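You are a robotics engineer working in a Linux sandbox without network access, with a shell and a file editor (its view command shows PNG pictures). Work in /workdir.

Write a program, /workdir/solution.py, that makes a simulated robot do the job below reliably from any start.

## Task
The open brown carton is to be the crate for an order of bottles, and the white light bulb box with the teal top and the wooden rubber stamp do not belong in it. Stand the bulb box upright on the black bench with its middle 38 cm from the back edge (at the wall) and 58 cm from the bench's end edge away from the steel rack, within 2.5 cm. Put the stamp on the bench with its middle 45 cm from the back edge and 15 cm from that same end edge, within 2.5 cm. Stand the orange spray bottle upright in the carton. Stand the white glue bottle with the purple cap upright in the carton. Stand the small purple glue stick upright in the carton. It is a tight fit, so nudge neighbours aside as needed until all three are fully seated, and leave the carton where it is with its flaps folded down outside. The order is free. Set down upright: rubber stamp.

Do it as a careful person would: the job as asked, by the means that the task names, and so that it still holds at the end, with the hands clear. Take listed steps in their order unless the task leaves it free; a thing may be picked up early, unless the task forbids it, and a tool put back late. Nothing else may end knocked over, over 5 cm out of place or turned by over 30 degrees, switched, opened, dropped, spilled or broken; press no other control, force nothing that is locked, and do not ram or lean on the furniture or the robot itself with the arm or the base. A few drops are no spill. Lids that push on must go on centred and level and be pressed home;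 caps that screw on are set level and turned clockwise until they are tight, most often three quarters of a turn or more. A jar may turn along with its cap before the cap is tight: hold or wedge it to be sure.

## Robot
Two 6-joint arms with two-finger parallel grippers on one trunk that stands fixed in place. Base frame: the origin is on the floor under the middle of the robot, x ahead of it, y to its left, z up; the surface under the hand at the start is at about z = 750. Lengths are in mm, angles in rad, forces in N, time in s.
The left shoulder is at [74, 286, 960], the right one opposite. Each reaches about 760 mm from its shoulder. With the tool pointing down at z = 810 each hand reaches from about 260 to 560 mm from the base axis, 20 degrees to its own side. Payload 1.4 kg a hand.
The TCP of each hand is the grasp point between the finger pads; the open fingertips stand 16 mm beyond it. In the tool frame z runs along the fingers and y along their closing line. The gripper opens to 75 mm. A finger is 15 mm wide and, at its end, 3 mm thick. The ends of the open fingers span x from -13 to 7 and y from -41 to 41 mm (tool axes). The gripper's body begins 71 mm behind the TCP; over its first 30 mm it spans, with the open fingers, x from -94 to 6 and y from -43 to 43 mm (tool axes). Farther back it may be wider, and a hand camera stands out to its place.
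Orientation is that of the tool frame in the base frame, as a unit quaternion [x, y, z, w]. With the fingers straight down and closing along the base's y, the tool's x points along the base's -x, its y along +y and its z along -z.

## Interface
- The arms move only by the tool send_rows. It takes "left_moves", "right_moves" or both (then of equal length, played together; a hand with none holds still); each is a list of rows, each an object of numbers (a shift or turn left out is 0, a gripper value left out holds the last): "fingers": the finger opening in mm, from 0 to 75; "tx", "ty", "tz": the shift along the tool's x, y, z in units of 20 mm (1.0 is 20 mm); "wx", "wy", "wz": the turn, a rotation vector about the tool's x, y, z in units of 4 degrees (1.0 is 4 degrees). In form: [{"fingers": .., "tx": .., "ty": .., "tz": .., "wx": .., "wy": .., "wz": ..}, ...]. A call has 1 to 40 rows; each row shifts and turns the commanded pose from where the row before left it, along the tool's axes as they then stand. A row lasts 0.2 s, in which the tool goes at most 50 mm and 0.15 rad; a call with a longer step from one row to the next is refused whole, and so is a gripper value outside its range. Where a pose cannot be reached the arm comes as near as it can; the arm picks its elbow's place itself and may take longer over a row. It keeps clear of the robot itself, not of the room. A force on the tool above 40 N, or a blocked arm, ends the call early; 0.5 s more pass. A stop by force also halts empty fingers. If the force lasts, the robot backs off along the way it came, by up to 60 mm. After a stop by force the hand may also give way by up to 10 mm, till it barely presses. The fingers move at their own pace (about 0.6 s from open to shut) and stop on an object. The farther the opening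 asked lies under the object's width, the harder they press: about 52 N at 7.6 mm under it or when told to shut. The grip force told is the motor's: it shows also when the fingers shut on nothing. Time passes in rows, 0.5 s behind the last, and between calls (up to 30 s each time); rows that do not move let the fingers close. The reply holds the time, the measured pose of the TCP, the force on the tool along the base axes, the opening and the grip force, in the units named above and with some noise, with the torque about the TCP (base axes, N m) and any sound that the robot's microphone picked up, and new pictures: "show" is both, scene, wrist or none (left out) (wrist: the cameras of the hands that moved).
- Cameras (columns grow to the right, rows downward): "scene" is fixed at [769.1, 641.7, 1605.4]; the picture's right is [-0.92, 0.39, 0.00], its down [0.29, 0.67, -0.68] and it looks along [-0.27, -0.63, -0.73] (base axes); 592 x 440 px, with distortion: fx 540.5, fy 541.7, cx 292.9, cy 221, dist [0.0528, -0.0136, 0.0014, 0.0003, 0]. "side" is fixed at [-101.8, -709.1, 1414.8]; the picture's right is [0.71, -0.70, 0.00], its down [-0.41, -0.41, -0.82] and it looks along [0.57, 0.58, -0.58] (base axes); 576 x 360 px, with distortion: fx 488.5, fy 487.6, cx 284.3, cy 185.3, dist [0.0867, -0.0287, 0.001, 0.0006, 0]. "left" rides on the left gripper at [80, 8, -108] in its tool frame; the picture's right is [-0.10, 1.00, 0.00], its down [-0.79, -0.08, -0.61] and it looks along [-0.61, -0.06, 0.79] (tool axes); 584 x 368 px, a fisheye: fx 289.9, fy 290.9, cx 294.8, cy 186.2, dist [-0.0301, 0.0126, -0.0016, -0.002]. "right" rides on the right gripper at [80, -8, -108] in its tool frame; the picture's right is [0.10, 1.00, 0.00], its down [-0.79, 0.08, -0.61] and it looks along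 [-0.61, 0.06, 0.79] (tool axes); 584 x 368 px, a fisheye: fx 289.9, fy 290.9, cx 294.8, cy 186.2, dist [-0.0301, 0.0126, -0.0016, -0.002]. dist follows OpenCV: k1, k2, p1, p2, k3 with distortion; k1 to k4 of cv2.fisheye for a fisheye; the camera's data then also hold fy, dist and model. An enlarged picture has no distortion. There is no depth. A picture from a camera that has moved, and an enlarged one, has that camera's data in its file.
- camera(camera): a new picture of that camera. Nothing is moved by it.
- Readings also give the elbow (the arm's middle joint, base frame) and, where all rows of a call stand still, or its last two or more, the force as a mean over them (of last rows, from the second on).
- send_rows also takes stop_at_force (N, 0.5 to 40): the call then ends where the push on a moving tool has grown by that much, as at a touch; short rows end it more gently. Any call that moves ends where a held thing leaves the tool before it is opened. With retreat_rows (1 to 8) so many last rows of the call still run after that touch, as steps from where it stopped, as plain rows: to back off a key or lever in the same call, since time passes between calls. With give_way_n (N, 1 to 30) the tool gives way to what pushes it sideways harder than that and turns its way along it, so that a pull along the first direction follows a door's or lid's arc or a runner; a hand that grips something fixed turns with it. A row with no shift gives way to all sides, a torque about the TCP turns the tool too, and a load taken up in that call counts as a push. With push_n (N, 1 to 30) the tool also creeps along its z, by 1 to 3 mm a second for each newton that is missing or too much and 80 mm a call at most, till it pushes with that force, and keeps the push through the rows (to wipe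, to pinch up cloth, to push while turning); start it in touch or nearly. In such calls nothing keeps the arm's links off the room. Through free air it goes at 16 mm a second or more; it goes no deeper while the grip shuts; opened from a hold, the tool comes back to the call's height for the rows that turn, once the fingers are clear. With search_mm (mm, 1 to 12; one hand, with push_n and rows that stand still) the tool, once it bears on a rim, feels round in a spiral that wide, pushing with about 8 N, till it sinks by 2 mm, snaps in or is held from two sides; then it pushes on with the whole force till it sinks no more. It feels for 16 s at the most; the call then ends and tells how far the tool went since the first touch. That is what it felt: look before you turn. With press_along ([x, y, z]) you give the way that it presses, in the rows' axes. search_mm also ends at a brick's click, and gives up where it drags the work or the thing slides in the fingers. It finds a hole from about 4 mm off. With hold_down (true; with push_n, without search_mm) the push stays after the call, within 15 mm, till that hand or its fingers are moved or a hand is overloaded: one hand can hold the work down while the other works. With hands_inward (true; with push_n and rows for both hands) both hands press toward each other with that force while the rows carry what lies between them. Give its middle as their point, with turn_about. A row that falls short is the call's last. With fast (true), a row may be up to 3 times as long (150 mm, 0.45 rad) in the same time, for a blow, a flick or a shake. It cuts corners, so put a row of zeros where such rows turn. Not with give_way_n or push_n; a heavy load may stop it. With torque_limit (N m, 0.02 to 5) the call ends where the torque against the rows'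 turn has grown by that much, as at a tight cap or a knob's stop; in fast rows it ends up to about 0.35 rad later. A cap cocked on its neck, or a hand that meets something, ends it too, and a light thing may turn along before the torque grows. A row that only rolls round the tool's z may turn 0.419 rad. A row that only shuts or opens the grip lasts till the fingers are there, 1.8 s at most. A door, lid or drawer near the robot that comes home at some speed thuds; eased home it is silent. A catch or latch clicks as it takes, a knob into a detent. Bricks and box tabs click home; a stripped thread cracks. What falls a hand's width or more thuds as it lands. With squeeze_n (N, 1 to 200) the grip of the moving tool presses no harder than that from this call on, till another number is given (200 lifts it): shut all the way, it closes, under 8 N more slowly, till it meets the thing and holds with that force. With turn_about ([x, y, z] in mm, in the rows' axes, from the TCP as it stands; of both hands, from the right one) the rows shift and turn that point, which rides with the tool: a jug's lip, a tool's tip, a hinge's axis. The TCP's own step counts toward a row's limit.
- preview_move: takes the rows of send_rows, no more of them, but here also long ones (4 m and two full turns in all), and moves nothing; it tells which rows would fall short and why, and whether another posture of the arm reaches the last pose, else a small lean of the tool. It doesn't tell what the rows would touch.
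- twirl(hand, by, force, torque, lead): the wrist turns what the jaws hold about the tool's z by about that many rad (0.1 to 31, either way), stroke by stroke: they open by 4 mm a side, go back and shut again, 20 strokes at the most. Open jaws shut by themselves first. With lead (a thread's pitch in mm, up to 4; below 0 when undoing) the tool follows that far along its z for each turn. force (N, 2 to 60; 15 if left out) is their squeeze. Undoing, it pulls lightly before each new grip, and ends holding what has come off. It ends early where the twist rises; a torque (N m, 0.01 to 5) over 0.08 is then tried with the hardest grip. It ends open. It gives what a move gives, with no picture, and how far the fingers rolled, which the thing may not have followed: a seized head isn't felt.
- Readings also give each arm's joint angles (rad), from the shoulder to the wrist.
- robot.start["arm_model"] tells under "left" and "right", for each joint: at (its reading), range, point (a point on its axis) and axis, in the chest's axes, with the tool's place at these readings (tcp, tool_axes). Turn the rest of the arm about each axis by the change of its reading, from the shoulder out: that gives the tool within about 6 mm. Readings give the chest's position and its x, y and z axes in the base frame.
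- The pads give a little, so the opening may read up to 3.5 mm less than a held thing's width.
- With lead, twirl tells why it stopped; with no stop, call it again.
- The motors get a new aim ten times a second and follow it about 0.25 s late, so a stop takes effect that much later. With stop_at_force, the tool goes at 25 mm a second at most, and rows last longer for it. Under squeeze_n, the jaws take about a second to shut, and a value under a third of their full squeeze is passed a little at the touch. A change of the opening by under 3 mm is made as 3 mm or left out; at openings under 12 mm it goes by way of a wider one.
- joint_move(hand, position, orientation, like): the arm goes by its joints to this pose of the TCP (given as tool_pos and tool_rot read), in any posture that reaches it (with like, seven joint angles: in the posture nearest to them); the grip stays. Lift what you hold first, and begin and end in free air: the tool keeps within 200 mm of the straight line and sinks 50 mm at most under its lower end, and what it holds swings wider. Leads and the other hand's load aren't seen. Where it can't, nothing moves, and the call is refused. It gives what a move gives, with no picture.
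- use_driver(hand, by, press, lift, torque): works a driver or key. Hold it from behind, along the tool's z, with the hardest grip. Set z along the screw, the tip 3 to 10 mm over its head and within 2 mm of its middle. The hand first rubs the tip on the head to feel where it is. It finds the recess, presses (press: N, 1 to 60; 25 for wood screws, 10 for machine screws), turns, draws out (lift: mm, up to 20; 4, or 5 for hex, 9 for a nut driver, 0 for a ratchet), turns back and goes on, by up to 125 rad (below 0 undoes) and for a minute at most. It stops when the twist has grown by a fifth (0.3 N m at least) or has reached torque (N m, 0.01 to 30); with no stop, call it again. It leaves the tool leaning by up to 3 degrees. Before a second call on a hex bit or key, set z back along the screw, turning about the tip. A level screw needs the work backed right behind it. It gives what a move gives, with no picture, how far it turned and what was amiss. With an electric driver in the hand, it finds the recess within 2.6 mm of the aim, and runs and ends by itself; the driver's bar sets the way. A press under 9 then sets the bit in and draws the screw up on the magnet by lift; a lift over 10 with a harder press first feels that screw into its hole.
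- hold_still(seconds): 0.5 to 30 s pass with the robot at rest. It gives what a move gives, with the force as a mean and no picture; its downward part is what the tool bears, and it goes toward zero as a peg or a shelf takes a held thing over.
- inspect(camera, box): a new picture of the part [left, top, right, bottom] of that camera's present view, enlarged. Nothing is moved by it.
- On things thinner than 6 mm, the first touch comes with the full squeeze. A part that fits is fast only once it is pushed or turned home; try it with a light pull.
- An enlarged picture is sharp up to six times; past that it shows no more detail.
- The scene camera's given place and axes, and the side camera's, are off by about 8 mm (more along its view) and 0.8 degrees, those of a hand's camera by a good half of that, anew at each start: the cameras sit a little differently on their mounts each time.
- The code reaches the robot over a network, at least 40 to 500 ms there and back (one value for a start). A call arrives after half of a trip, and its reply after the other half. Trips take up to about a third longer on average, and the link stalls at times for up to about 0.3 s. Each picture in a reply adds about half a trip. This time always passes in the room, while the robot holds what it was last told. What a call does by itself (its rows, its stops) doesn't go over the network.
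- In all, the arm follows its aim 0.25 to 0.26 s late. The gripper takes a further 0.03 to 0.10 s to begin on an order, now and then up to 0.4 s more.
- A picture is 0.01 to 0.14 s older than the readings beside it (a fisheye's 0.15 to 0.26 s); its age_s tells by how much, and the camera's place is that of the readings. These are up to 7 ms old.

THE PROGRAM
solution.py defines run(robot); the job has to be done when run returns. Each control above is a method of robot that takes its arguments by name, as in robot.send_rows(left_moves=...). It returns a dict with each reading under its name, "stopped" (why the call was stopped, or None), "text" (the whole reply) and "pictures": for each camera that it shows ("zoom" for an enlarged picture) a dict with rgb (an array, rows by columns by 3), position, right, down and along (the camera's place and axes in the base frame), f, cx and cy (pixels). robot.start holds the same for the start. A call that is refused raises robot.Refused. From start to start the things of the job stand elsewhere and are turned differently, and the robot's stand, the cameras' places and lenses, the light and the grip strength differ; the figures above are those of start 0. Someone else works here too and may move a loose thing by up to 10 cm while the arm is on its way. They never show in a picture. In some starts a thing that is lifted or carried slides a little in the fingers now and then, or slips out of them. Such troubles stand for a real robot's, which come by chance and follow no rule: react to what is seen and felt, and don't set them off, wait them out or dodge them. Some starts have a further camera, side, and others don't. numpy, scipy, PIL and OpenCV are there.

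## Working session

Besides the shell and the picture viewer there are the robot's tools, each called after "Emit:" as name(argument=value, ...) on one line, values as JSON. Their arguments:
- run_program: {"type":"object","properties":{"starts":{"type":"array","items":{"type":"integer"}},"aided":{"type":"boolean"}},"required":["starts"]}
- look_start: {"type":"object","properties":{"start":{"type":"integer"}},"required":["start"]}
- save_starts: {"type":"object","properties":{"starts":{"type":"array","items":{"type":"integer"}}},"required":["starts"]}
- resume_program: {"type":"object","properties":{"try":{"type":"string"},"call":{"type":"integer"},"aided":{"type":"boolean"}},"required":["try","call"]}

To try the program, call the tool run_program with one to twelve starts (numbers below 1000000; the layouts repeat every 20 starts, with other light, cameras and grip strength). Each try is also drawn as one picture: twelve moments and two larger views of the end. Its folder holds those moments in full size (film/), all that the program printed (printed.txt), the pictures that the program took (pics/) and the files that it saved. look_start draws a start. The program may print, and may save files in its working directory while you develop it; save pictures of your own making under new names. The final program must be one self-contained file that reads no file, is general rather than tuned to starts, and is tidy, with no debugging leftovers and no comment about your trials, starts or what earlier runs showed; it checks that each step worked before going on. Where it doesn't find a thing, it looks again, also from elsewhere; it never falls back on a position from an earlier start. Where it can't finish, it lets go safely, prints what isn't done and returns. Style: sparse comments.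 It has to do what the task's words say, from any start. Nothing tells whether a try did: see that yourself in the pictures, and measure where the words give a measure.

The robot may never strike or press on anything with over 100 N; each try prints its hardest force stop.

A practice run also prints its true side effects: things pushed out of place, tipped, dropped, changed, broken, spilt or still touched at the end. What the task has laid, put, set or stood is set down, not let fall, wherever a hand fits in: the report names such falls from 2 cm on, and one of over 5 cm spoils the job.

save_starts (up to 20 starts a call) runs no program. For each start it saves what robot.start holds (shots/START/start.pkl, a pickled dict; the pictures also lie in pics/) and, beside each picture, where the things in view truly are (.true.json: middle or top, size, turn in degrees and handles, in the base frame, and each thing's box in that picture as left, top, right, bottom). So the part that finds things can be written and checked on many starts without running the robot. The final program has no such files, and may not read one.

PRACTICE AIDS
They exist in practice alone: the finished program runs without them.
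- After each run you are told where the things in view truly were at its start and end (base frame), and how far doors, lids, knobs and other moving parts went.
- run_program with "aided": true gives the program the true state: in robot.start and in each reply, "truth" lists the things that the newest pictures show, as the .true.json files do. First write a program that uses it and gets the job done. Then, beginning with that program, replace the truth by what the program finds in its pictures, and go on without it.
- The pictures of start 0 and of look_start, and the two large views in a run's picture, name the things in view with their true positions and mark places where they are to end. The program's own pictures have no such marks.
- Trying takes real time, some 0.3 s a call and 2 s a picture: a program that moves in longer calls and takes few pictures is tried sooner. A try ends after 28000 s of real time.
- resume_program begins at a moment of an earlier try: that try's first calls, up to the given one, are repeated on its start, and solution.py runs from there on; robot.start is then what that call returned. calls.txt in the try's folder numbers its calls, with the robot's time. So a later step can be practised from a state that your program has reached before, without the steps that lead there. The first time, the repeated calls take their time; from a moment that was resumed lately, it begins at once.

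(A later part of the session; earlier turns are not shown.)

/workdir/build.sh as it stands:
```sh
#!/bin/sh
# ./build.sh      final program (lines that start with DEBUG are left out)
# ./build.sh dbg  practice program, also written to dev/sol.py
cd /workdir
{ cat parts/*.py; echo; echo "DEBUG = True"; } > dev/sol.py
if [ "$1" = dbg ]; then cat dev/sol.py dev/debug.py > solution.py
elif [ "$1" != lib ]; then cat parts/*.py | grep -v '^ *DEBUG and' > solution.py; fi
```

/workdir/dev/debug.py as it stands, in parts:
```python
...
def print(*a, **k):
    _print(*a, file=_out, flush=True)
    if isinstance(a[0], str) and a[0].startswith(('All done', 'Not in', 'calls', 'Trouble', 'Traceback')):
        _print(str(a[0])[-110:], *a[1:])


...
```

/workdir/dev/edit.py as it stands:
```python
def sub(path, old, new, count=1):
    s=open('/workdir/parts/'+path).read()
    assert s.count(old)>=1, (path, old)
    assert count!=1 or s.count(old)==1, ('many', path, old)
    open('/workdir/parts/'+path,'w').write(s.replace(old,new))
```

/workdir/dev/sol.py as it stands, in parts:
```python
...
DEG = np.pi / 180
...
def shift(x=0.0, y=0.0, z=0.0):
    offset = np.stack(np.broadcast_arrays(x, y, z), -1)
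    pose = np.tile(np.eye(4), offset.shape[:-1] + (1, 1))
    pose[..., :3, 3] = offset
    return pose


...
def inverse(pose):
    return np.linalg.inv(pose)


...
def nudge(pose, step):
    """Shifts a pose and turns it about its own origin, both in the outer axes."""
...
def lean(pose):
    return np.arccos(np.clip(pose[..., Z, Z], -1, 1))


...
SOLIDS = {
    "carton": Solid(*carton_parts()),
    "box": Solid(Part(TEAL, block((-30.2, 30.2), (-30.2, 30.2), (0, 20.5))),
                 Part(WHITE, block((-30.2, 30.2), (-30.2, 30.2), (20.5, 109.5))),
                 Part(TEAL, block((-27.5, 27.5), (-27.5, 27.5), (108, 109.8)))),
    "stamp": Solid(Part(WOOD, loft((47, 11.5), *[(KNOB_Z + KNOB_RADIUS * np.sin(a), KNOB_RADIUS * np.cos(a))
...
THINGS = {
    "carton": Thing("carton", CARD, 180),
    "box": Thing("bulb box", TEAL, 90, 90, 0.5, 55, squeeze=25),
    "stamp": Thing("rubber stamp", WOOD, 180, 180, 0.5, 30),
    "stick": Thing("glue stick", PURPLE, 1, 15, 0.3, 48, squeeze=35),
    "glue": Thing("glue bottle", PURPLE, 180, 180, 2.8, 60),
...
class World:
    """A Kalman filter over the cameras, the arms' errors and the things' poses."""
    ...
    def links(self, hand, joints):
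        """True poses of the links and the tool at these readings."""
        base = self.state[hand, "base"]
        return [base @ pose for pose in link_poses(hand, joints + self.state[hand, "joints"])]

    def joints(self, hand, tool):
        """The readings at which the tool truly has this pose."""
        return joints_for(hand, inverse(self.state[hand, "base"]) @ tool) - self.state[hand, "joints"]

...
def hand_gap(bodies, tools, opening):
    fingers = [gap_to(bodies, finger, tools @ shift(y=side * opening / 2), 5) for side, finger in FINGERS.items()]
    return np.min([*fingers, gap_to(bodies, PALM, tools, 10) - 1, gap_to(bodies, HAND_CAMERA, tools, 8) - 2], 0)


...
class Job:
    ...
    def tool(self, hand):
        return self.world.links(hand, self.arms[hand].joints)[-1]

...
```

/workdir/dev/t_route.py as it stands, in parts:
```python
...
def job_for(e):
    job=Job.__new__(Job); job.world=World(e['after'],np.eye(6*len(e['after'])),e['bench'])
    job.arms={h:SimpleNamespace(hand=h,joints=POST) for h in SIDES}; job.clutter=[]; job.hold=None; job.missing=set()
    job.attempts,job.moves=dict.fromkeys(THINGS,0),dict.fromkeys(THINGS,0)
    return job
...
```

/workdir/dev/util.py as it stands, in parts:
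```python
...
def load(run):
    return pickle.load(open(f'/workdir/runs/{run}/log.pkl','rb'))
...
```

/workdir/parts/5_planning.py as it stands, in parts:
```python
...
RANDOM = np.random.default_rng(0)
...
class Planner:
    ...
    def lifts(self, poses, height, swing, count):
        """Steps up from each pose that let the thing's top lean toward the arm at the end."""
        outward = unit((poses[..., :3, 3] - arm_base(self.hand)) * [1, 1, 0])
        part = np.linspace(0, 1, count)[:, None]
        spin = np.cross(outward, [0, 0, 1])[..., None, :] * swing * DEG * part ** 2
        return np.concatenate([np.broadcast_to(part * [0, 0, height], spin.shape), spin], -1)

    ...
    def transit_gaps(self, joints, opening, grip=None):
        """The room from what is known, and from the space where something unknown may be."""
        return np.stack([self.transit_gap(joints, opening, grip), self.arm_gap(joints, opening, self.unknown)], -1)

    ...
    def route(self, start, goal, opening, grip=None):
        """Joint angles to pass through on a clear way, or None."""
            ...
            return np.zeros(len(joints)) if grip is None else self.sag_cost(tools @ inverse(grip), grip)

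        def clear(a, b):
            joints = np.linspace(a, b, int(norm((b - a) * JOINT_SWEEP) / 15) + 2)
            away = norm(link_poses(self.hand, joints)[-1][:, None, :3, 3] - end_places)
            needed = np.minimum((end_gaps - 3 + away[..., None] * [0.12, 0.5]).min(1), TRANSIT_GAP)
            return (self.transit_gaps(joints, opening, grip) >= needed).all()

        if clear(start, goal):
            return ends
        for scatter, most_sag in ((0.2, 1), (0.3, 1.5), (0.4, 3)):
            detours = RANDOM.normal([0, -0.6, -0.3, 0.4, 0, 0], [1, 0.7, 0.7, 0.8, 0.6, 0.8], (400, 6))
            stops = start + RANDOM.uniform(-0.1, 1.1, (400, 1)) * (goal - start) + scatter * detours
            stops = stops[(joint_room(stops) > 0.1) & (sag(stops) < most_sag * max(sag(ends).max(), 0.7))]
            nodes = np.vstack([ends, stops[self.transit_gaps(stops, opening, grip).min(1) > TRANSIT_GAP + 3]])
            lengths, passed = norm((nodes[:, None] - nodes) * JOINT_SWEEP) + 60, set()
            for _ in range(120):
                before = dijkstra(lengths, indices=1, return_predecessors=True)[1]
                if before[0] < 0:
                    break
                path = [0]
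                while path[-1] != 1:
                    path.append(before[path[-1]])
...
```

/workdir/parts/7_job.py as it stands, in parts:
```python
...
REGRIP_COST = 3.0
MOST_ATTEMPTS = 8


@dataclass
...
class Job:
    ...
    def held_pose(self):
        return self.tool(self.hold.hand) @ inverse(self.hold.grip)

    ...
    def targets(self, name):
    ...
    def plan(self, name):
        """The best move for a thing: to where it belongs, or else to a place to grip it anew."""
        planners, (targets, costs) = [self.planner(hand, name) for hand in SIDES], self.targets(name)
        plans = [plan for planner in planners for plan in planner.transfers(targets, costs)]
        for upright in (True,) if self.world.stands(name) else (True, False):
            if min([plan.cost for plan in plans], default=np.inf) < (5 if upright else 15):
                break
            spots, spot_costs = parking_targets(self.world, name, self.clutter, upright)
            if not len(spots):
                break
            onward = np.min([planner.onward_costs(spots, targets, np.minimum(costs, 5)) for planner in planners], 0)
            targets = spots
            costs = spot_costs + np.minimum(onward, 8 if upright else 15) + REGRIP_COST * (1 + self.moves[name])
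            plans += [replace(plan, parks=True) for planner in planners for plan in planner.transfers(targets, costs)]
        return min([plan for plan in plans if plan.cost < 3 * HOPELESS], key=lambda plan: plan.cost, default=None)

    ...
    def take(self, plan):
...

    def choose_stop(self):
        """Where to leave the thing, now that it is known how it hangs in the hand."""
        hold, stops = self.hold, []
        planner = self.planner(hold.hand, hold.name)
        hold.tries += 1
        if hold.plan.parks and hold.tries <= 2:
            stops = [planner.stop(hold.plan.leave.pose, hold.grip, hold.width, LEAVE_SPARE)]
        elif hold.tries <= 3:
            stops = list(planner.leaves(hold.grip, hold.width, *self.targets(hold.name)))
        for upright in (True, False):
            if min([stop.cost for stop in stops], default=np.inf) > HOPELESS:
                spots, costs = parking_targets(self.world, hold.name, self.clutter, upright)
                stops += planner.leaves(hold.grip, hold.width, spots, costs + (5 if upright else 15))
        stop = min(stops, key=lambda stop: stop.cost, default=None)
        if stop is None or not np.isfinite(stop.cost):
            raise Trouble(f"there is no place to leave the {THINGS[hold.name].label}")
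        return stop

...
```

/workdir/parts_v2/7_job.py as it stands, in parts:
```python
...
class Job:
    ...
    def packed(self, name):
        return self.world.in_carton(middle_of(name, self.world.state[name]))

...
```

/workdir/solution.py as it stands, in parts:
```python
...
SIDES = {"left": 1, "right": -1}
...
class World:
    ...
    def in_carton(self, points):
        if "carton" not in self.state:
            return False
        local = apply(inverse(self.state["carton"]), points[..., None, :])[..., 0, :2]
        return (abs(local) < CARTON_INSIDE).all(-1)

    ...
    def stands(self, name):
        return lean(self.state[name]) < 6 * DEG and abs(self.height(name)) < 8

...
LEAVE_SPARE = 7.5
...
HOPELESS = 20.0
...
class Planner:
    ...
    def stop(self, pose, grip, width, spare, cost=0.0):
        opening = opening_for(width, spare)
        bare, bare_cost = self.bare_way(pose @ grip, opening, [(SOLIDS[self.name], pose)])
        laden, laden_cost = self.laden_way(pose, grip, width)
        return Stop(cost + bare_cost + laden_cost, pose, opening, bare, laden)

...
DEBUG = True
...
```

```bash
cd /workdir/dev && export OMP_NUM_THREADS=1 OPENBLAS_NUM_THREADS=1 && cat > t_bite.py <<'EOF'
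from util import *
import os
out={n:[] for n in THINGS}
S=np.arange(0,41,1.)
for r in sorted(os.listdir('../runs')):
    if r<'010' or not os.path.exists(f'../runs/{r}/log.pkl'): continue
    try: L=load(r)
    except Exception: continue
    seqs=[]; prev=None
    for e in L:
        h=e.get('hold')
        if h and not (prev and prev['name']==h['name']): seqs.append([])
        if h: seqs[-1].append(e)
        prev=h
    for s in seqs:
        h=s[0]['hold']; m=[]
        for e in s[:8]:
            w=World(e['state']); g=e['hold']['grip']; tool=w.links(h['hand'],e['views'][0]['joints'][h['hand']])[-1]
            gaps=hand_gap([(SOLIDS[h['name']],tool@inverse(g))],shift(z=S)@tool,e['hold']['width'])
            m.append(int(S[np.argmax(gaps>2)]) if (gaps>2).any() else 41)
        if len(m)>1: out[h['name']].append((min(m),r,s[0]['n'],h['grip'][:3,3].round(),round(180-lean(h['grip'])/DEG),round(h['width'],1),m))
for n,rows in out.items():
    if not rows: continue
    m=np.array([r[-1][1] for r in rows]); print(n,len(rows),'pcts after lift',np.percentile(m,[5,10,25,50,75]).round(1))
    for r in sorted(rows,key=lambda r:r[0])[:9]: print('   ',*r[1:])
EOF
time python t_bite.py
```

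```text
box 48 pcts after lift [23.  24.7 26.  29.5 37. ]
    010_start42 6 [  6.  -0. 100.] 25 59.5 [28, 27, 20, 19]
    010_start58 6 [ 12.   0. 103.] 50 59.6 [22, 22, 21, 21]
    010_start43 6 [ 6. -0. 97.] 25 59.5 [31, 32, 26, 22]
    011_start49 63 [  0.  -8. 104.] 40 59.5 [23, 23, 23, 22]
    015_start104 6 [ -0.  12. 105.] 40 59.7 [22, 23, 22, 22]
    010_start46 6 [ -0.  -1. 100.] 20 59.7 [30, 23, 25, 26]
    011_start44 6 [ 13.  -0. 103.] 40 59.7 [24, 25, 23, 24]
    011_start55 6 [ -0.  -0. 103.] 15 59.6 [25, 25, 24, 23]
    015_start117 6 [  0.  11. 103.] 35 59.6 [25, 25, 23, 23]
stamp 34 pcts after lift [21.  23.  24.  26.  28.8]
    015_start93 15 [-0.  0. 66.] 26 31.1 [22, 28, 14, 14]
    015_start98 32 [-1.  0. 63.] 40 31.1 [18, 23, 18, 20]
    011_start54 15 [-2. -2. 64.] 21 31.3 [24, 19, 20, 19]
    015_start89 15 [-0.  0. 66.] 30 31.4 [20, 21, 24, 24]
    011_start49 23 [-2.  9. 65.] 29 31.3 [21, 26, 27, 27, 26, 28]
    011_start59 15 [ 0.  0. 61.] 25 31.2 [28, 21, 27, 25, 25, 27]
    018_start934573 15 [-1. -1. 64.] 26 31.3 [21, 24, 25, 24]
    010_start43 15 [ 2.  4. 64.] 20 31.3 [22, 25, 25, 23]
    011_start50 15 [-0. -2. 65.] 20 31.4 [22, 24, 26, 26]
stick 52 pcts after lift [19.  22.1 25.  31.  37. ]
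    015_start101 30 [-3. 11. 19.] 90 25.1 [14, 11, 11, 11]
    015_start93 39 [-0. 12. 84.] 70 25.1 [12, 23, 22, 20]
    015_start110 39 [ 0. 12. 83.] 70 25.0 [14, 25, 25, 25]
    015_start101 39 [-2.  8. 85.] 80 25.3 [16, 20, 21, 20, 20, 19]
    015_start101 50 [ 1. -2. 88.] 56 25.3 [16, 19, 23, 24, 24, 24]
    010_start58 15 [ 2.  2. 89.] 40 25.1 [20, 22, 23, 17, 17, 17, 22, 22]
    011_start57 24 [ 3.  0. 80.] 41 25.0 [27, 25, 23, 17, 19, 18]
    015_start104 30 [ 0.  8. 60.] 40 24.9 [17, 41, 41, 41]
    015_start110 30 [-0.  8. 20.] 90 25.1 [17, 17, 17, 18]
glue 36 pcts after lift [15.  16.5 19.  21.  23. ]
    015_start84 50 [ -1.   1. 145.] 32 9.9 [41, 6]
    011_start50 35 [  0.   1. 144.] 32 30.4 [21, 21, 21, 19, 13, 7]
    015_start84 58 [  1.   4. 141.] 80 30.3 [27, 15, 13, 13, 14, 10]
    015_start89 74 [  2.   6. 142.] 90 30.3 [24, 15, 14, 14, 14, 13]
    015_start101 76 [ -0.   4. 141.] 70 30.4 [21, 19, 16, 15, 16, 14]
    015_start86 38 [ -0.   4. 143.] 60 30.4 [19, 19, 17, 17, 17, 14]
    010_start48 44 [  1.  -1. 142.] 31 30.3 [24, 22, 16, 15, 16, 16]
    015_start98 69 [  0.   4. 142.] 70 30.3 [21, 17, 17, 17, 16, 16]
    027_start934573 6 [ -1.  -2. 142.] 56 30.3 [20, 16, 18, 16, 17, 18]
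spray 36 pcts after lift [23.8 27.  29.  31.  32. ]
    010_start46 76 [ -0.   0. 209.] 75 25.4 [26, 24, 21, 20, 20]
    011_start66 55 [  1.   0. 210.] 80 25.4 [23, 20, 24, 23, 24, 24]
    015_start86 49 [ -0.   0. 211.] 80 25.3 [22, 23, 23, 23, 23, 24]
    010_start27 64 [  1.  -0. 209.] 45 25.3 [31, 31, 24, 23, 23, 24]
    025_start934573 16 [ -0.  -0. 206.] 50 25.3 [33, 32, 30, 24, 23, 25]
    018_start934573 55 [ -0.   0. 209.] 50 25.3 [31, 29, 26, 27, 27, 24]
    010_start46 86 [  0.   0. 205.] 65 25.4 [32, 29, 26, 28, 27, 27]
    011_start44 46 [  0.  -0. 210.] 60 25.2 [29, 27, 27, 26, 27, 27]
    011_start55 46 [  1.  -0. 210.] 45 25.3 [31, 30, 29, 28, 28, 26]
real	0m6.676s
user	0m6.198s
sys	0m0.400s
```

```bash
cd /workdir/dev && cat > e2.py <<'EOF'
from edit import sub
f='/workdir/parts/7_job.py'
sub(f,'''        planners, (targets, costs) = [self.planner(hand, name) for hand in SIDES], self.targets(name)
        plans =''','''        planners, (targets, costs) = [self.planner(hand, name) for hand in SIDES], self.targets(name)
        if costs.min(initial=np.inf) > HOPELESS and self.world.stands(name) and not self.world.packed(name):
            return None
        plans =''')
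sub(f,'''    def choose_stop(self):
        """Where to leave the thing, now that it is known how it hangs in the hand."""
        hold, stops = self.hold, []
        planner = self.planner(hold.hand, hold.name)
        hold.tries += 1
        if hold.plan.parks and hold.tries <= 2:
''','''    def needs_new_grip(self):
        """Whether a thing that stood on the bench has slid so far that one more slide would lose it."""
        hold, source = self.hold, self.hold.plan.take.pose
        if lean(source) > 10 * DEG or self.world.in_carton(source[:3, 3]) or self.attempts[hold.name] > 4:
            return False
        slid = SOLIDS[hold.name], shift(z=-SLIDE) @ self.held_pose()
        return hand_gap([slid], self.tool(hold.hand), hold.width) > 2

    def choose_stop(self):
        """Where to leave the thing, now that it is known how it hangs in the hand."""
        hold, stops = self.hold, []
        planner = self.planner(hold.hand, hold.name)
        hold.tries += 1
        if hold.tries == 1 and self.needs_new_grip():
            DEBUG and print("   NOTE new grip")
            stops = [planner.stop(hold.plan.take.pose, hold.grip, hold.width, LEAVE_SPARE)]
        elif hold.plan.parks and hold.tries <= 2:
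''')
sub(f,'''MOST_ATTEMPTS = 8
''','''MOST_ATTEMPTS = 8
SLIDE = 13.0
''')
EOF
cat edit.py; python e2.py && cd .. && ./build.sh dbg && grep -n "needs_new_grip" solution.py; cat runs/017_start934573/printed.txt; sed -n 225,262p runs/017_start934573/calls.txt | cut -c1-150
```

```text
def sub(path, old, new, count=1):
    s=open('/workdir/parts/'+path).read()
    assert s.count(old)>=1, (path, old)
    assert count!=1 or s.count(old)==1, ('many', path, old)
    open('/workdir/parts/'+path,'w').write(s.replace(old,new))Traceback (most recent call last):
  File "/workdir/dev/e2.py", line 3, in <module>
    sub(f,'''        planners, (targets, costs) = [self.planner(hand, name) for hand in SIDES], self.targets(name)
    ~~~^^^^^^^^^^^^^^^^^^^^^^^^^^^^^^^^^^^^^^^^^^^^^^^^^^^^^^^^^^^^^^^^^^^^^^^^^^^^^^^^^^^^^^^^^^^^^^^^^^^^^^^^^^^
            plans =''','''        planners, (targets, costs) = [self.planner(hand, name) for hand in SIDES], self.targets(name)
            ^^^^^^^^^^^^^^^^^^^^^^^^^^^^^^^^^^^^^^^^^^^^^^^^^^^^^^^^^^^^^^^^^^^^^^^^^^^^^^^^^^^^^^^^^^^^^^^^^^^^^^^^^^^^^^^^^^^
            if costs.min(initial=np.inf) > HOPELESS and self.world.stands(name) and not self.world.packed(name):
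            ^^^^^^^^^^^^^^^^^^^^^^^^^^^^^^^^^^^^^^^^^^^^^^^^^^^^^^^^^^^^^^^^^^^^^^^^^^^^^^^^^^^^^^^^^^^^^^^^^^^^
                return None
                ^^^^^^^^^^^
            plans =''')
            ^^^^^^^^^^^
  File "/workdir/dev/edit.py", line 2, in sub
    s=open('/workdir/parts/'+path).read()
      ~~~~^^^^^^^^^^^^^^^^^^^^^^^^
FileNotFoundError: [Errno 2] No such file or directory: '/workdir/parts//workdir/parts/7_job.py'
cat: runs/017_start934573/printed.txt: No such file or directory
sed: can't read runs/017_start934573/calls.txt: No such file or directory
```

```bash
cd /workdir/dev && sed -i "s#^f=.*#f='7_job.py'#" e2.py && python e2.py && cd .. && ./build.sh dbg && grep -n "needs_new_grip" solution.py; cat runs/017_start934573/printed.txt; sed -n 245,300p runs/017_start934573/calls.txt | cut -c1-130
```

```text
1856:    def needs_new_grip(self):
1869:        if hold.tries == 1 and self.needs_new_grip():
Trouble: stopped in row 8 (right hand): the held thing left the tool; the commanded pose is now the measured one.
Not in place: glue stick, spray bottle.
245 429.1 s send_rows
246 429.3 s inspect
247 429.5 s inspect
248 429.8 s camera
249 432.5 s send_rows
250 434.0 s send_rows
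251 440.9 s send_rows
252 441.1 s inspect
253 441.4 s inspect
254 441.6 s camera
255 446.2 s send_rows
256 450.7 s send_rows
257 450.9 s inspect
258 451.2 s inspect
259 451.4 s camera
260 454.0 s send_rows
261 454.2 s inspect
262 454.4 s inspect
263 454.7 s camera
264 457.0 s send_rows
265 457.2 s inspect
266 457.4 s inspect
267 457.7 s camera
268 458.3 s camera
269 458.5 s camera
270 474.0 s send_rows
271 474.1 s camera
272 474.4 s camera
273 474.7 s camera
274 474.9 s camera
275 484.4 s send_rows
276 484.6 s camera
277 484.8 s camera
278 485.1 s camera
279 493.2 s send_rows
280 502.9 s send_rows
281 504.8 s send_rows
282 505.0 s camera
283 505.2 s camera
284 505.5 s camera
285 514.6 s send_rows
286 516.5 s send_rows
287 524.5 s send_rows
288 524.7 s camera
289 524.9 s camera
290 525.2 s camera
291 532.6 s send_rows
292 539.2 s send_rows
293 539.4 s camera
294 539.6 s camera
295 539.9 s camera
296 545.9 s send_rows
297 553.6 s send_rows
298 553.8 s camera
299 554.0 s camera
300 554.3 s camera
```

```bash
cd /workdir && cat >> dev/debug.py <<'EOF'


_FORCE = True
_needs = Job.needs_new_grip


def _needs_dbg(self):
    global SLIDE
    real = _needs(self)
    if real:
        print('   NOTE real slide', self.hold.name)
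    if _FORCE and self.attempts[self.hold.name] == 1 and self.hold.name in ('glue', 'spray'):
        SLIDE, keep = 60.0, SLIDE
        real, SLIDE = _needs(self), keep
    return real


Job.needs_new_grip = _needs_dbg
EOF
./build.sh dbg
```

```text
(no output)
```

Emit:
run_program(starts=[503003,611109,722216,845570], aided=true)

```text
start 503003: the program ran to its end; ended at 752 s after 384 calls; force stops 0; side effects: none; picture: runs/028_start503003/film.png
truly, at the start (base frame, mm): light bulb box middle [402.0, -28.0, 808.0], turned -90.0 degrees; black bench top top [710.0, -10.0, 750.0], turned -90.0 degrees; rubber stamp middle [451.0, 21.0, 792.0], turned -90.0 degrees; small spray bottle middle [313.0, 172.0, 862.0], turned 170.0 degrees; glue bottle middle [311.0, -154.0, 837.0], turned 14.0 degrees; glue stick middle [463.0, -353.0, 798.0], turned -166.0 degrees; small spray bottle trigger middle [344.0, 167.0, 930.0], turned to -0.0 degrees (shut 0.0, open 20.0); order carton left flap middle [389.0, 41.0, 846.0], turned to 255.0 degrees (shut 0.0, open 125.0); order carton front flap middle [364.0, -66.0, 843.0], turned to 255.0 degrees (shut 0.0, open 125.0); order carton middle [430.0, 0.0, 810.0], turned -45.0 degrees; order carton right flap middle [471.0, -41.0, 846.0], turned to 255.0 degrees (shut 0.0, open 125.0); order carton back flap middle [496.0, 66.0, 843.0], turned to 255.0 degrees (shut 0.0, open 125.0); sponge middle [540.0, -465.0, 766.0]
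truly, at the end (base frame, mm): light bulb box middle [616.0, -180.0, 805.0], turned -165.0 degrees; black bench top top [710.0, -10.0, 750.0], turned -90.0 degrees; rubber stamp middle [550.0, 251.0, 789.0], turned -45.0 degrees; small spray bottle middle [407.0, -32.0, 866.0], turned 105.0 degrees; glue bottle middle [462.0, 38.0, 841.0], turned -29.0 degrees; glue stick middle [453.0, -11.0, 802.0], turned -175.0 degrees; small spray bottle trigger middle [415.0, -62.0, 934.0], turned to -0.0 degrees (shut 0.0, open 20.0); order carton front flap middle [365.0, -66.0, 843.0], turned to 255.0 degrees (shut 0.0, open 125.0); order carton left flap middle [389.0, 41.0, 846.0], turned to 255.0 degrees (shut 0.0, open 125.0); sponge middle [540.0, -465.0, 766.0]
truly, parts that move: small spray bottle trigger turns from 0 (shut) to 20 (open) degrees: -0 at the start, -0 to -0 on the way, -0 at the end; order carton left flap turns from 0 (shut) to 125 (open) degrees: 255 at the start, 255 to 255 on the way, 255 at the end; order carton front flap turns from 0 (shut) to 125 (open) degrees: 255 at the start, 255 to 255 on the way, 255 at the end; order carton right flap turns from 0 (shut) to 125 (open) degrees: 255 at the start, 255 to 255 on the way, 255 at the end; order carton back flap turns from 0 (shut) to 125 (open) degrees: 255 at the start, 255 to 255 on the way, 255 at the end; tape dispenser hub spring slides from 0 (shut) to 3 (open) mm: 1.1 at the start, 1.1 to 1.1 on the way, 1.1 at the end; tape dispenser guard turns from 10 (shut) to 80 (open) degrees: 0 at the start, 0 to 0 on the way, 0 at the end
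All done.
calls 384 pics 237 t 752 cpu 107

start 611109: the program ran to its end; ended at 769 s after 465 calls; force stops 0; side effects: none; picture: runs/028_start611109/film.png
truly, at the start (base frame, mm): light bulb box middle [502.0, -78.0, 808.0], turned -90.0 degrees; black bench top top [810.0, -60.0, 750.0], turned -90.0 degrees; rubber stamp middle [551.0, -29.0, 792.0], turned -90.0 degrees; small spray bottle middle [457.0, 148.0, 862.0], turned -66.0 degrees; glue bottle middle [426.0, -308.0, 837.0], turned 144.0 degrees; glue stick middle [743.0, -291.0, 798.0], turned -148.0 degrees; order carton front flap middle [464.0, -116.0, 843.0], turned to 255.0 degrees (shut 0.0, open 125.0); small spray bottle trigger middle [444.0, 176.0, 930.0], turned to -0.0 degrees (shut 0.0, open 20.0); order carton left flap middle [489.0, -9.0, 846.0], turned to 255.0 degrees (shut 0.0, open 125.0); order carton right flap middle [571.0, -91.0, 846.0], turned to 255.0 degrees (shut 0.0, open 125.0); order carton middle [530.0, -50.0, 810.0], turned -45.0 degrees; order carton back flap middle [596.0, 16.0, 843.0], turned to 255.0 degrees (shut 0.0, open 125.0)
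truly, at the end (base frame, mm): light bulb box middle [721.0, -231.0, 805.0], turned -90.0 degrees; black bench top top [810.0, -60.0, 750.0], turned -90.0 degrees; rubber stamp middle [652.0, 197.0, 789.0], turned -15.0 degrees; small spray bottle middle [550.0, -18.0, 866.0], turned -15.0 degrees; glue bottle middle [497.0, -79.0, 841.0], turned 106.0 degrees; glue stick middle [543.0, -72.0, 802.0], turned -170.0 degrees; order carton front flap middle [465.0, -116.0, 843.0], turned to 255.0 degrees (shut 0.0, open 125.0)
truly, parts that move: order carton front flap turns from 0 (shut) to 125 (open) degrees: 255 at the start, 255 to 255 on the way, 255 at the end; small spray bottle trigger turns from 0 (shut) to 20 (open) degrees: -0 at the start, -0 to -0 on the way, -0 at the end; order carton left flap turns from 0 (shut) to 125 (open) degrees: 255 at the start, 255 to 255 on the way, 255 at the end; order carton right flap turns from 0 (shut) to 125 (open) degrees: 255 at the start, 255 to 255 on the way, 255 at the end; order carton back flap turns from 0 (shut) to 125 (open) degrees: 255 at the start, 255 to 255 on the way, 255 at the end; tape dispenser hub spring slides from 0 (shut) to 3 (open) mm: 1.1 at the start, 1.1 to 1.1 on the way, 1.1 at the end; tape dispenser guard turns from 10 (shut) to 80 (open) degrees: 0 at the start, 0 to 0 on the way, 0 at the end; tape dispenser roller turns from 0 (shut) to 360 (open) degrees: -0 at the start, -0 to -0 on the way, -0 at the end
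Trouble: there is no clear way for the arm.
ouble: stopped in row 6 (left hand): the held thing left the tool; the commanded pose is now the measured one.
All done.
calls 465 pics 285 t 768 cpu 136

start 722216: the program ran to its end; ended at 666 s after 378 calls; force stops 0; side effects: none; picture: runs/028_start722216/film.png
truly, at the start (base frame, mm): light bulb box middle [402.0, -128.0, 808.0], turned -90.0 degrees; black bench top top [710.0, -110.0, 750.0], turned -90.0 degrees; rubber stamp middle [451.0, -79.0, 792.0], turned -90.0 degrees; small spray bottle middle [282.0, 157.0, 862.0], turned 167.0 degrees; glue bottle middle [372.0, -270.0, 837.0], turned 30.0 degrees; glue stick middle [482.0, -249.0, 798.0], turned -28.0 degrees; small spray bottle trigger middle [312.0, 150.0, 930.0], turned to -0.0 degrees (shut 0.0, open 20.0); order carton left flap middle [389.0, -59.0, 846.0], turned to 255.0 degrees (shut 0.0, open 125.0); order carton front flap middle [364.0, -166.0, 843.0], turned to 255.0 degrees (shut 0.0, open 125.0); order carton right flap middle [471.0, -141.0, 846.0], turned to 255.0 degrees (shut 0.0, open 125.0); order carton back flap middle [496.0, -34.0, 843.0], turned to 255.0 degrees (shut 0.0, open 125.0); order carton middle [430.0, -100.0, 810.0], turned -45.0 degrees
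truly, at the end (base frame, mm): light bulb box middle [620.0, -280.0, 805.0], turned -91.0 degrees; black bench top top [710.0, -110.0, 750.0], turned -90.0 degrees; rubber stamp middle [551.0, 151.0, 789.0], turned -60.0 degrees; small spray bottle middle [405.0, -137.0, 866.0], turned 90.0 degrees; glue bottle middle [464.0, -66.0, 841.0], turned 151.0 degrees; glue stick middle [457.0, -114.0, 802.0], turned -160.0 degrees; small spray bottle trigger middle [405.0, -167.0, 934.0], turned to -0.0 degrees (shut 0.0, open 20.0); order carton front flap middle [364.0, -166.0, 843.0], turned to 255.0 degrees (shut 0.0, open 125.0); order carton right flap middle [471.0, -141.0, 846.0], turned to 255.0 degrees (shut 0.0, open 125.0); order carton left flap middle [389.0, -59.0, 846.0], turned to 255.0 degrees (shut 0.0, open 125.0); order carton middle [430.0, -100.0, 810.0], turned -45.0 degrees
truly, parts that move: small spray bottle trigger turns from 0 (shut) to 20 (open) degrees: -0 at the start, -0 to -0 on the way, -0 at the end; order carton left flap turns from 0 (shut) to 125 (open) degrees: 255 at the start, 255 to 255 on the way, 255 at the end; order carton front flap turns from 0 (shut) to 125 (open) degrees: 255 at the start, 255 to 255 on the way, 255 at the end; order carton right flap turns from 0 (shut) to 125 (open) degrees: 255 at the start, 255 to 255 on the way, 255 at the end; order carton back flap turns from 0 (shut) to 125 (open) degrees: 255 at the start, 255 to 255 on the way, 255 at the end; tape dispenser hub spring slides from 0 (shut) to 3 (open) mm: 1.1 at the start, 1.1 to 1.1 on the way, 1.1 at the end; tape dispenser guard turns from 10 (shut) to 80 (open) degrees: 0 at the start, 0 to 0 on the way, 0 at the end
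All done.
calls 378 pics 234 t 664 cpu 107

start 845570: the program ran to its end; ended at 658 s after 392 calls; force stops 0; side effects: none; picture: runs/028_start845570/film.png
truly, at the start (base frame, mm): light bulb box middle [352.0, -28.0, 808.0], turned -90.0 degrees; black bench top top [660.0, -10.0, 750.0], turned -90.0 degrees; rubber stamp middle [401.0, 21.0, 792.0], turned -90.0 degrees; small spray bottle middle [368.0, 186.0, 862.0], turned 67.0 degrees; glue bottle middle [250.0, -317.0, 837.0], turned -136.0 degrees; glue stick middle [429.0, -303.0, 798.0], turned 31.0 degrees; small spray bottle trigger middle [356.0, 158.0, 930.0], turned to -0.0 degrees (shut 0.0, open 20.0); order carton left flap middle [339.0, 41.0, 846.0], turned to 255.0 degrees (shut 0.0, open 125.0); order carton front flap middle [314.0, -66.0, 843.0], turned to 255.0 degrees (shut 0.0, open 125.0); order carton right flap middle [421.0, -41.0, 846.0], turned to 255.0 degrees (shut 0.0, open 125.0); order carton middle [380.0, 0.0, 810.0], turned -45.0 degrees; order carton back flap middle [446.0, 66.0, 843.0], turned to 255.0 degrees (shut 0.0, open 125.0); sponge middle [490.0, -465.0, 766.0]
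truly, at the end (base frame, mm): light bulb box middle [565.0, -178.0, 805.0], turned -75.0 degrees; black bench top top [660.0, -10.0, 750.0], turned -90.0 degrees; rubber stamp middle [499.0, 251.0, 789.0], turned -76.0 degrees; small spray bottle middle [347.0, -25.0, 866.0], turned 0.0 degrees; glue bottle middle [416.0, 31.0, 841.0], turned -59.0 degrees; glue stick middle [367.0, 27.0, 802.0], turned -103.0 degrees; small spray bottle trigger middle [316.0, -25.0, 934.0], turned to -0.0 degrees (shut 0.0, open 20.0); order carton front flap middle [314.0, -66.0, 843.0], turned to 255.0 degrees (shut 0.0, open 125.0); sponge middle [490.0, -465.0, 766.0]; order carton left flap middle [339.0, 41.0, 846.0], turned to 255.0 degrees (shut 0.0, open 125.0); order carton right flap middle [421.0, -41.0, 846.0], turned to 255.0 degrees (shut 0.0, open 125.0); order carton back flap middle [446.0, 66.0, 843.0], turned to 255.0 degrees (shut 0.0, open 125.0)
truly, parts that move: small spray bottle trigger turns from 0 (shut) to 20 (open) degrees: -0 at the start, -0 to -0 on the way, -0 at the end; order carton left flap turns from 0 (shut) to 125 (open) degrees: 255 at the start, 255 to 255 on the way, 255 at the end; order carton front flap turns from 0 (shut) to 125 (open) degrees: 255 at the start, 255 to 255 on the way, 255 at the end; order carton right flap turns from 0 (shut) to 125 (open) degrees: 255 at the start, 255 to 255 on the way, 255 at the end; order carton back flap turns from 0 (shut) to 125 (open) degrees: 255 at the start, 255 to 255 on the way, 255 at the end; tape dispenser guard turns from 10 (shut) to 80 (open) degrees: 0 at the start, 0 to 0 on the way, 0 at the end; tape dispenser hub spring slides from 0 (shut) to 3 (open) mm: 1.1 at the start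, 1.1 to 1.1 on the way, 1.1 at the end; tape dispenser roller turns from 0 (shut) to 360 (open) degrees: -0 at the start, -0 to -0 on the way, -0 at the end
All done.
calls 392 pics 237 t 658 cpu 107
```

```bash
cd /workdir; for r in runs/028_*; do echo == $r; grep -E "PLAN|NOTE|Trouble|STOP|SOUND|Traceback" $r/log.txt | cut -c1-170; done
```

```text
== runs/028_start503003
   NOTE cameras ['scene', 'right', 'left', 'side']
   NOTE drills {'tip': [], 'move': []}
PLAN box right  5.8 0.8 tilt 35 [  0.  12. 103.] [ 626. -180.  750.] 0
PLAN stamp left  2.3 1.0 tilt 20 [ 0.  1. 66.] [556. 250. 750.] 0
PLAN stick right  0.4 2.8 tilt 40 [ 0.  0. 76.] [462. -12. 753.] 0
PLAN glue right  0.4 1.8 tilt 32 [ -1.  -1. 144.] [465.  36. 753.] 0
   NOTE new grip
PLAN glue right  0.4 1.7 tilt 40 [ -0.  -2. 143.] [476.  36. 753.] 0
PLAN spray left  0.4 2.1 tilt 45 [  0.   0. 209.] [411. -29. 753.] 0
   NOTE new grip
PLAN spray left  0.4 2.3 tilt 40 [  0.   0. 209.] [411. -29. 753.] 0
== runs/028_start611109
   NOTE cameras ['scene', 'right', 'left', 'side']
   NOTE drills {'tip': [], 'move': []}
PLAN box right parks 4.3 9.5 tilt 15 [  0.   0. 103.] [ 570. -335.  750.] 0
PLAN stamp right parks 8.7 5.8 tilt 20 [ 0.  1. 66.] [392.  26. 750.] 0
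PLAN stamp left  0.8 0.6 tilt 35 [ 0.  0. 62.] [652. 194. 750.] 0
Trouble: there is no clear way for the arm.
PLAN stick right  0.8 3.7 tilt 56 [ 0.  0. 86.] [554. -64. 753.] 0
PLAN glue right  0.4 1.6 tilt 32 [ -0.  -2. 144.] [498. -82. 753.] 0
   NOTE new grip
PLAN glue right  0.4 1.5 tilt 32 [ -0.  -2. 144.] [497. -87. 753.] 0
PLAN box right  0.8 0.7 tilt 50 [ 0.  0. 88.] [ 720. -236.  750.] 0
PLAN spray left  0.5 3.1 tilt 50 [  0.   0. 209.] [560. -25. 753.] 0
   STOP stopped in row 6 (left hand): the held thing left the tool; the commanded pose is now the measured one [] 0.0
Trouble: stopped in row 6 (left hand): the held thing left the tool; the commanded pose is now the measured one.
PLAN spray left  0.5 3.2 tilt 50 [  0.   0. 209.] [556. -28. 753.] 0
== runs/028_start722216
   NOTE cameras ['scene', 'right', 'left', 'side']
   NOTE drills {'tip': [], 'move': []}
PLAN box right  4.6 1.2 tilt 25 [-0. -6. 98.] [ 617. -278.  750.] 0
PLAN stamp left  2.5 1.0 tilt 20 [ 0.  0. 62.] [547. 152. 750.] 0
PLAN stick right  0.4 2.7 tilt 0 [ 0.  0. 76.] [ 441. -124.  753.] 0
PLAN glue right  0.4 1.7 tilt 32 [ -1.   1. 144.] [461. -59. 753.] 0
   NOTE new grip
PLAN glue right  0.4 1.7 tilt 32 [ -0.   2. 144.] [461. -59. 753.] 0
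PLAN spray left  0.6 2.3 tilt 50 [  0.   0. 209.] [ 401. -124.  753.] 0
   NOTE new grip
PLAN spray left  0.6 2.3 tilt 50 [  0.   0. 209.] [ 401. -124.  753.] 0
== runs/028_start845570
   NOTE cameras ['scene', 'right', 'left', 'side']
   NOTE drills {'tip': [], 'move': []}
PLAN box right  4.4 0.9 tilt 15 [  0.   0. 103.] [ 566. -184.  750.] 0
PLAN stamp left  2.3 0.9 tilt 20 [ 0.  0. 62.] [500. 246. 750.] 0
PLAN stick right  0.4 2.8 tilt 0 [ 0.  0. 76.] [403. -22. 753.] 0
PLAN glue right  0.4 2.0 tilt 16 [ -0.   1. 144.] [415.  23. 753.] 0
   NOTE new grip
PLAN glue right  0.3 1.8 tilt 24 [  0.   1. 144.] [417.  32. 753.] 0
PLAN spray right  0.9 1.8 tilt 45 [  0.   0. 209.] [355. -30. 753.] 0
   NOTE new grip
PLAN spray right  0.9 1.8 tilt 45 [  0.   0. 209.] [355. -30. 753.] 0
```

```bash
cd /workdir && grep -n -B14 -A14 "no clear way" runs/028_start611109/log.txt | cut -c1-230; cat dev/t_route.py
```

```text
138-   guess box [ 499. -227.  780.] 45 90 share 0.24 score 0.03
139-   guess box [ 571. -335.  750.] 68 0 share 0.75 score 0.27
140-   guess box [ 586. -151.  774.] -22 52 share 0.27 score 0.02
141-   guess box [ 558. -211.  780.] 0 90 share 0.57 score 0.07
142-   guess box [ 583. -282.  780.] 158 90 share 0.22 score 0.02
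143-   guess box [ 570. -360.  780.] 180 90 share 0.41 score 0.04
144-   #22 call 150 t=339 carton@[530. -50.] 45.0 off [ 1.5 -3.5] | stamp [ 0.1 -0.5 -0.6] y2 l0.2/0
145-   glide miss [ 0.3  1.3 -1.1] bias [-0.01  0.38 -0.61  0.09  0.18  0.11]
146-   look ['scene', 'side', 'left'] {'carton': 0.91, 'box': 0.82, 'stamp': 0.84, 'spray': 0.9}
147-   #23 call 154 t=345 carton@[530. -50.] 45.0 off [ 1.4 -3.5] | stamp [ 0.1 -0.3 -0.6] y1 l0.2/0
148-   shut 29.6
149-   look ['scene', 'side', 'left'] {'carton': 0.91, 'box': 0.66, 'glue': 0.89, 'spray': 0.91}
150-   held 0.83
151-   #24 call 160 t=352 carton@[530. -50.] 45.0 off [ 1.5 -3.3] | stamp [-0.3  0.4 -1.5] y1 l0.9/0
152:Trouble: there is no clear way for the arm.
153-   look ['scene', 'side', 'left'] {'carton': 0.9, 'box': 0.69, 'glue': 0.89, 'spray': 0.92}
154-   held 0.81
155-   #25 call 163 t=352 carton@[530. -50.] 45.0 off [ 1.5 -3.2] | stamp [-0.1 -0.1 -1.1] y1 l1.0/0
156-   look ['scene', 'side', 'left'] {'carton': 0.93, 'stick': 0.91, 'spray': 0.86}
157-   held 0.89
158-   #26 call 169 t=375 carton@[530. -50.] 45.0 off [ 1.3 -3.1] | stamp [-0.4  0.9 -1.9] y-1 l0.6/1
159-   glide miss [ 2.2 -0.9  1.9] bias [-0.06  0.71 -0.71  0.18 -0.25  0.06]
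160-   look ['scene', 'side', 'left'] {'carton': 0.88, 'stick': 0.91, 'spray': 0.86}
161-   held 0.88
162-   #27 call 173 t=378 carton@[530. -50.] 45.0 off [ 1.3 -3.2] | stamp [-0.3  0.3 -2.2] y-1 l0.0/0
163-   look ['scene', 'side', 'left'] {'carton': 0.83, 'stick': 0.92, 'spray': 0.87}
164-   held 0.86
165-   #28 call 178 t=382 carton@[530. -50.] 45.0 off [ 1.3 -3. ] | stamp [-0.6  0.7 -1.8] y-0 l0.6/0
166-   down [ 0.4 -0.2 -1.6] -1.8 0.6
from util import *
import os
from types import SimpleNamespace
sol.DEBUG=False
def job_for(e):
    job=Job.__new__(Job); job.world=World(e['after'],np.eye(6*len(e['after'])),e['bench'])
    job.arms={h:SimpleNamespace(hand=h,joints=POST) for h in SIDES}; job.clutter=[]; job.hold=None; job.missing=set()
    job.attempts,job.moves=dict.fromkeys(THINGS,0),dict.fromkeys(THINGS,0)
    return job
if __name__=='__main__':
  for r in [r for r in sorted(os.listdir('../runs')) if r[:3] in ('011',)][:8]:
    e=[x for x in load(r) if x['n']==2][0]; job=job_for(e)
    for name in ('box','stick','glue','spray'):
        if name not in job.world.state: continue
        pl=job.plan(name) if name=='box' else None
        for hand in SIDES:
            p=job.planner(hand,name); c=p.grip_costs()
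            if c.min()>10: continue
            g,wd,_=grips_for(name,job.world.state[name]); k=c.argmin(); st=p.stop(job.world.state[name],g[k],wd[k],13)
            goal=job.world.joints(hand,nudge(st.pose@g[k],st.bare[-1]))
            if joint_room(goal)<0: continue
            job.missing={'x'}; t=time.time(); route=job.cautious_planner(hand).route(POST,goal,st.opening); t=time.time()-t
            if route is None: print(r,name,hand,'none',round(t,1)); continue
            J=np.vstack([np.linspace(a,b,30) for a,b in zip(route,route[1:])])
            G=job.cautious_planner(hand).transit_gaps(J,st.opening)
            print(r,name,hand,len(route),round(t,1),G.min(0).round(),G[-1].round())
```

```bash
cd /workdir && diff parts_v5/5_planning.py parts/5_planning.py | head -80; cd dev; export OMP_NUM_THREADS=1 OPENBLAS_NUM_THREADS=1; cat > t_r2.py <<'EOF'
from t_route import *
L=load('028_start611109'); e=[x for x in L if x['n']==24][0]; e2=[x for x in L if x['n']==26][0]
job=job_for(e); h=e['hold']; hand=h['hand']
s=e['views'][0]['joints'][hand]; g=e2['views'][0]['joints'][hand]; grip=[x for x in L if x['n']==25][0]['hold']['grip']
p=job.planner(hand,'stamp')
print(s,g,p.transit_gaps(np.array([s,g]),h['width'],grip))
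for k in range(12):
    t=time.time(); r=p.route(s,g,h['width'],grip); print(None if r is None else len(r),round(time.time()-t,1))
EOF
python t_r2.py
```

```text
140a141
>         self.unknown = []
142c143
<     def arm_gap(self, joints, opening):
---
>     def arm_gap(self, joints, opening, bodies=None):
144,145c145,147
<         return np.min([hand_gap(self.bodies, tools, opening), gap_to(self.bodies, FOREARM_BODY, fore, 25) - 10,
<                        gap_to(self.bodies, WRIST_BODY, wrist, 25) - 10], 0)
---
>         bodies = self.bodies if bodies is None else bodies
>         return np.min([hand_gap(bodies, tools, opening), gap_to(bodies, FOREARM_BODY, fore, 25) - 10,
>                        gap_to(bodies, WRIST_BODY, wrist, 25) - 10], 0)
261a264,267
>     def transit_gaps(self, joints, opening, grip=None):
>         """The room from what is known, and from the space where something unknown may be."""
>         return np.stack([self.transit_gap(joints, opening, grip), self.arm_gap(joints, opening, self.unknown)], -1)
> 
273c279
<         end_gaps = self.transit_gap(ends, opening, grip)
---
>         end_gaps = self.transit_gaps(ends, opening, grip)
283,284c289,290
<             needed = np.minimum((end_gaps - 3 + 0.12 * away).min(1), TRANSIT_GAP)
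<             return (self.transit_gap(joints, opening, grip) >= needed).all()
---
>             needed = np.minimum((end_gaps - 3 + away[..., None] * [0.12, 0.5]).min(1), TRANSIT_GAP)
>             return (self.transit_gaps(joints, opening, grip) >= needed).all()
292c298
<             nodes = np.vstack([ends, stops[self.transit_gap(stops, opening, grip) > TRANSIT_GAP + 3]])
---
>             nodes = np.vstack([ends, stops[self.transit_gaps(stops, opening, grip).min(1) > TRANSIT_GAP + 3]])
319c325
<         return joints[self.arm_gap(joints, OPEN) > TRANSIT_GAP + 3]
---
>         return joints[self.transit_gaps(joints, OPEN).min(1) > TRANSIT_GAP + 3]
337c343
< def carton_slots(world, name):
---
> def carton_slots(world, name, leaving=()):
345c351
<         if other not in (name, "carton") and world.packed(other):
---
>         if other not in (name, "carton", *leaving) and world.packed(other):
361c367,369
<         slots, other_extents, other_costs = carton_slots(world, other)
---
>         slots, other_extents, other_costs = carton_slots(world, other, (name, *later))
>         if not len(slots):
>             continue
[ 0.66  0.33  1.98  0.21  1.37 -0.37] [ 0.19  0.98  0.89  0.62  1.57 -0.11] [[30. 30.]
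 [30. 30.]]
4 4.8
4 3.9
4 3.8
4 3.9
None 4.3
4 4.0
4 3.7
4 3.7
None 4.0
4 2.5
4 4.1
4 3.8
```

```bash
cd /workdir/dev; export OMP_NUM_THREADS=1 OPENBLAS_NUM_THREADS=1; cat > e3.py <<'EOF'
from edit import sub
f='5_planning.py'
sub(f,'''        if clear(start, goal):
            return ends
        for scatter''','''        if clear(start, goal):
            return ends
        tools = self.world.links(self.hand, ends)[-1]
        raised = np.vstack([self.world.joints(self.hand, nudge(tool, self.lifts(tool, 180, swing, 5)[1:]))
                            for tool in tools for swing in (0, 20, 40)])
        for scatter''')
sub(f,'''            stops = start + RANDOM.uniform(-0.1, 1.1, (400, 1)) * (goal - start) + scatter * detours
''','''            stops = start + RANDOM.uniform(-0.1, 1.1, (400, 1)) * (goal - start) + scatter * detours
            stops = np.vstack([raised[np.isfinite(raised).all(1)], stops])
''')
EOF
python e3.py; cd ..; ./build.sh lib; cd dev; python t_r2.py; python t_route.py | head -40
```

```text
[ 0.66  0.33  1.98  0.21  1.37 -0.37] [ 0.19  0.98  0.89  0.62  1.57 -0.11] [[30. 30.]
 [30. 30.]]
None 5.4
None 3.9
None 3.6
None 3.7
None 4.1
None 4.3
None 4.4
None 4.5
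None 4.4
None 4.5
None 4.8
None 4.6
011_start44 box left 2 0.0 [ 27. -74.] [ 28. -74.]
011_start44 box right 3 0.1 [ 30. -70.] [ 30. -70.]
011_start44 stick left 3 0.6 [ 30. -90.] [ 30. -90.]
011_start44 stick right 2 0.0 [  30. -106.] [  30. -106.]
011_start44 glue left 3 0.3 [ 30. -69.] [ 30. -69.]
011_start44 glue right 2 0.0 [ 24. -36.] [ 28. -36.]
011_start44 spray right 3 0.3 [28.  7.] [28.  7.]
011_start49 box left 3 1.7 [  9. -73.] [  9. -73.]
011_start49 box right 2 0.0 [ 30. -72.] [ 30. -72.]
011_start49 stick right 2 0.0 [  30. -115.] [  30. -115.]
011_start49 glue left 3 0.2 [ 25. -98.] [ 30. -98.]
011_start49 glue right 2 0.0 [ 24. -35.] [ 28. -35.]
011_start49 spray left 2 0.0 [30. 28.] [30. 28.]
011_start50 box left 3 0.2 [ 25. -69.] [ 30. -69.]
011_start50 box right 3 0.2 [ 30. -24.] [ 30. -24.]
011_start50 stick left 3 0.3 [  29. -128.] [  30. -128.]
011_start50 stick right 2 0.0 [  30. -101.] [  30. -101.]
011_start50 glue left 3 0.3 [ 30. -23.] [ 30. -23.]
011_start50 glue right 2 0.0 [ 27. -35.] [ 28. -35.]
011_start50 spray right 2 0.0 [30. 29.] [30. 29.]
011_start51 box left 3 0.1 [ 28. -69.] [ 30. -69.]
011_start51 box right 3 0.2 [ 30. -70.] [ 30. -70.]
011_start51 stick left 3 0.1 [  30. -102.] [  30. -102.]
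011_start51 stick right 2 0.0 [  30. -101.] [  30. -101.]
011_start51 glue left 3 0.5 [ 28. -48.] [ 30. -48.]
011_start51 glue right 2 0.0 [ 30. -39.] [ 30. -39.]
011_start51 spray left 2 0.0 [30. 28.] [30. 28.]
011_start52 box left 3 0.1 [ 30. -72.] [ 30. -72.]
011_start52 box right 3 0.1 [ 30. -25.] [ 30. -25.]
011_start52 stick right 2 0.0 [ 27. -57.] [ 27. -57.]
011_start52 glue right 2 0.0 [ 30. -39.] [ 30. -39.]
011_start52 spray left 2 0.0 [30. 30.] [30. 30.]
011_start52 spray right 2 0.0 [27. 18.] [27. 18.]
011_start54 box left 3 0.1 [ 30. -72.] [ 30. -72.]
011_start54 box right 3 0.2 [ 30. -25.] [ 30. -25.]
011_start54 stick left 3 0.1 [  30. -104.] [  30. -104.]
011_start54 stick right 2 0.0 [  30. -106.] [  30. -106.]
011_start54 glue left 3 0.3 [ 27. -43.] [ 28. -43.]
011_start54 glue right 3 0.2 [ 24. -36.] [ 28. -36.]
011_start54 spray left 2 0.0 [30. 30.] [30. 30.]
```

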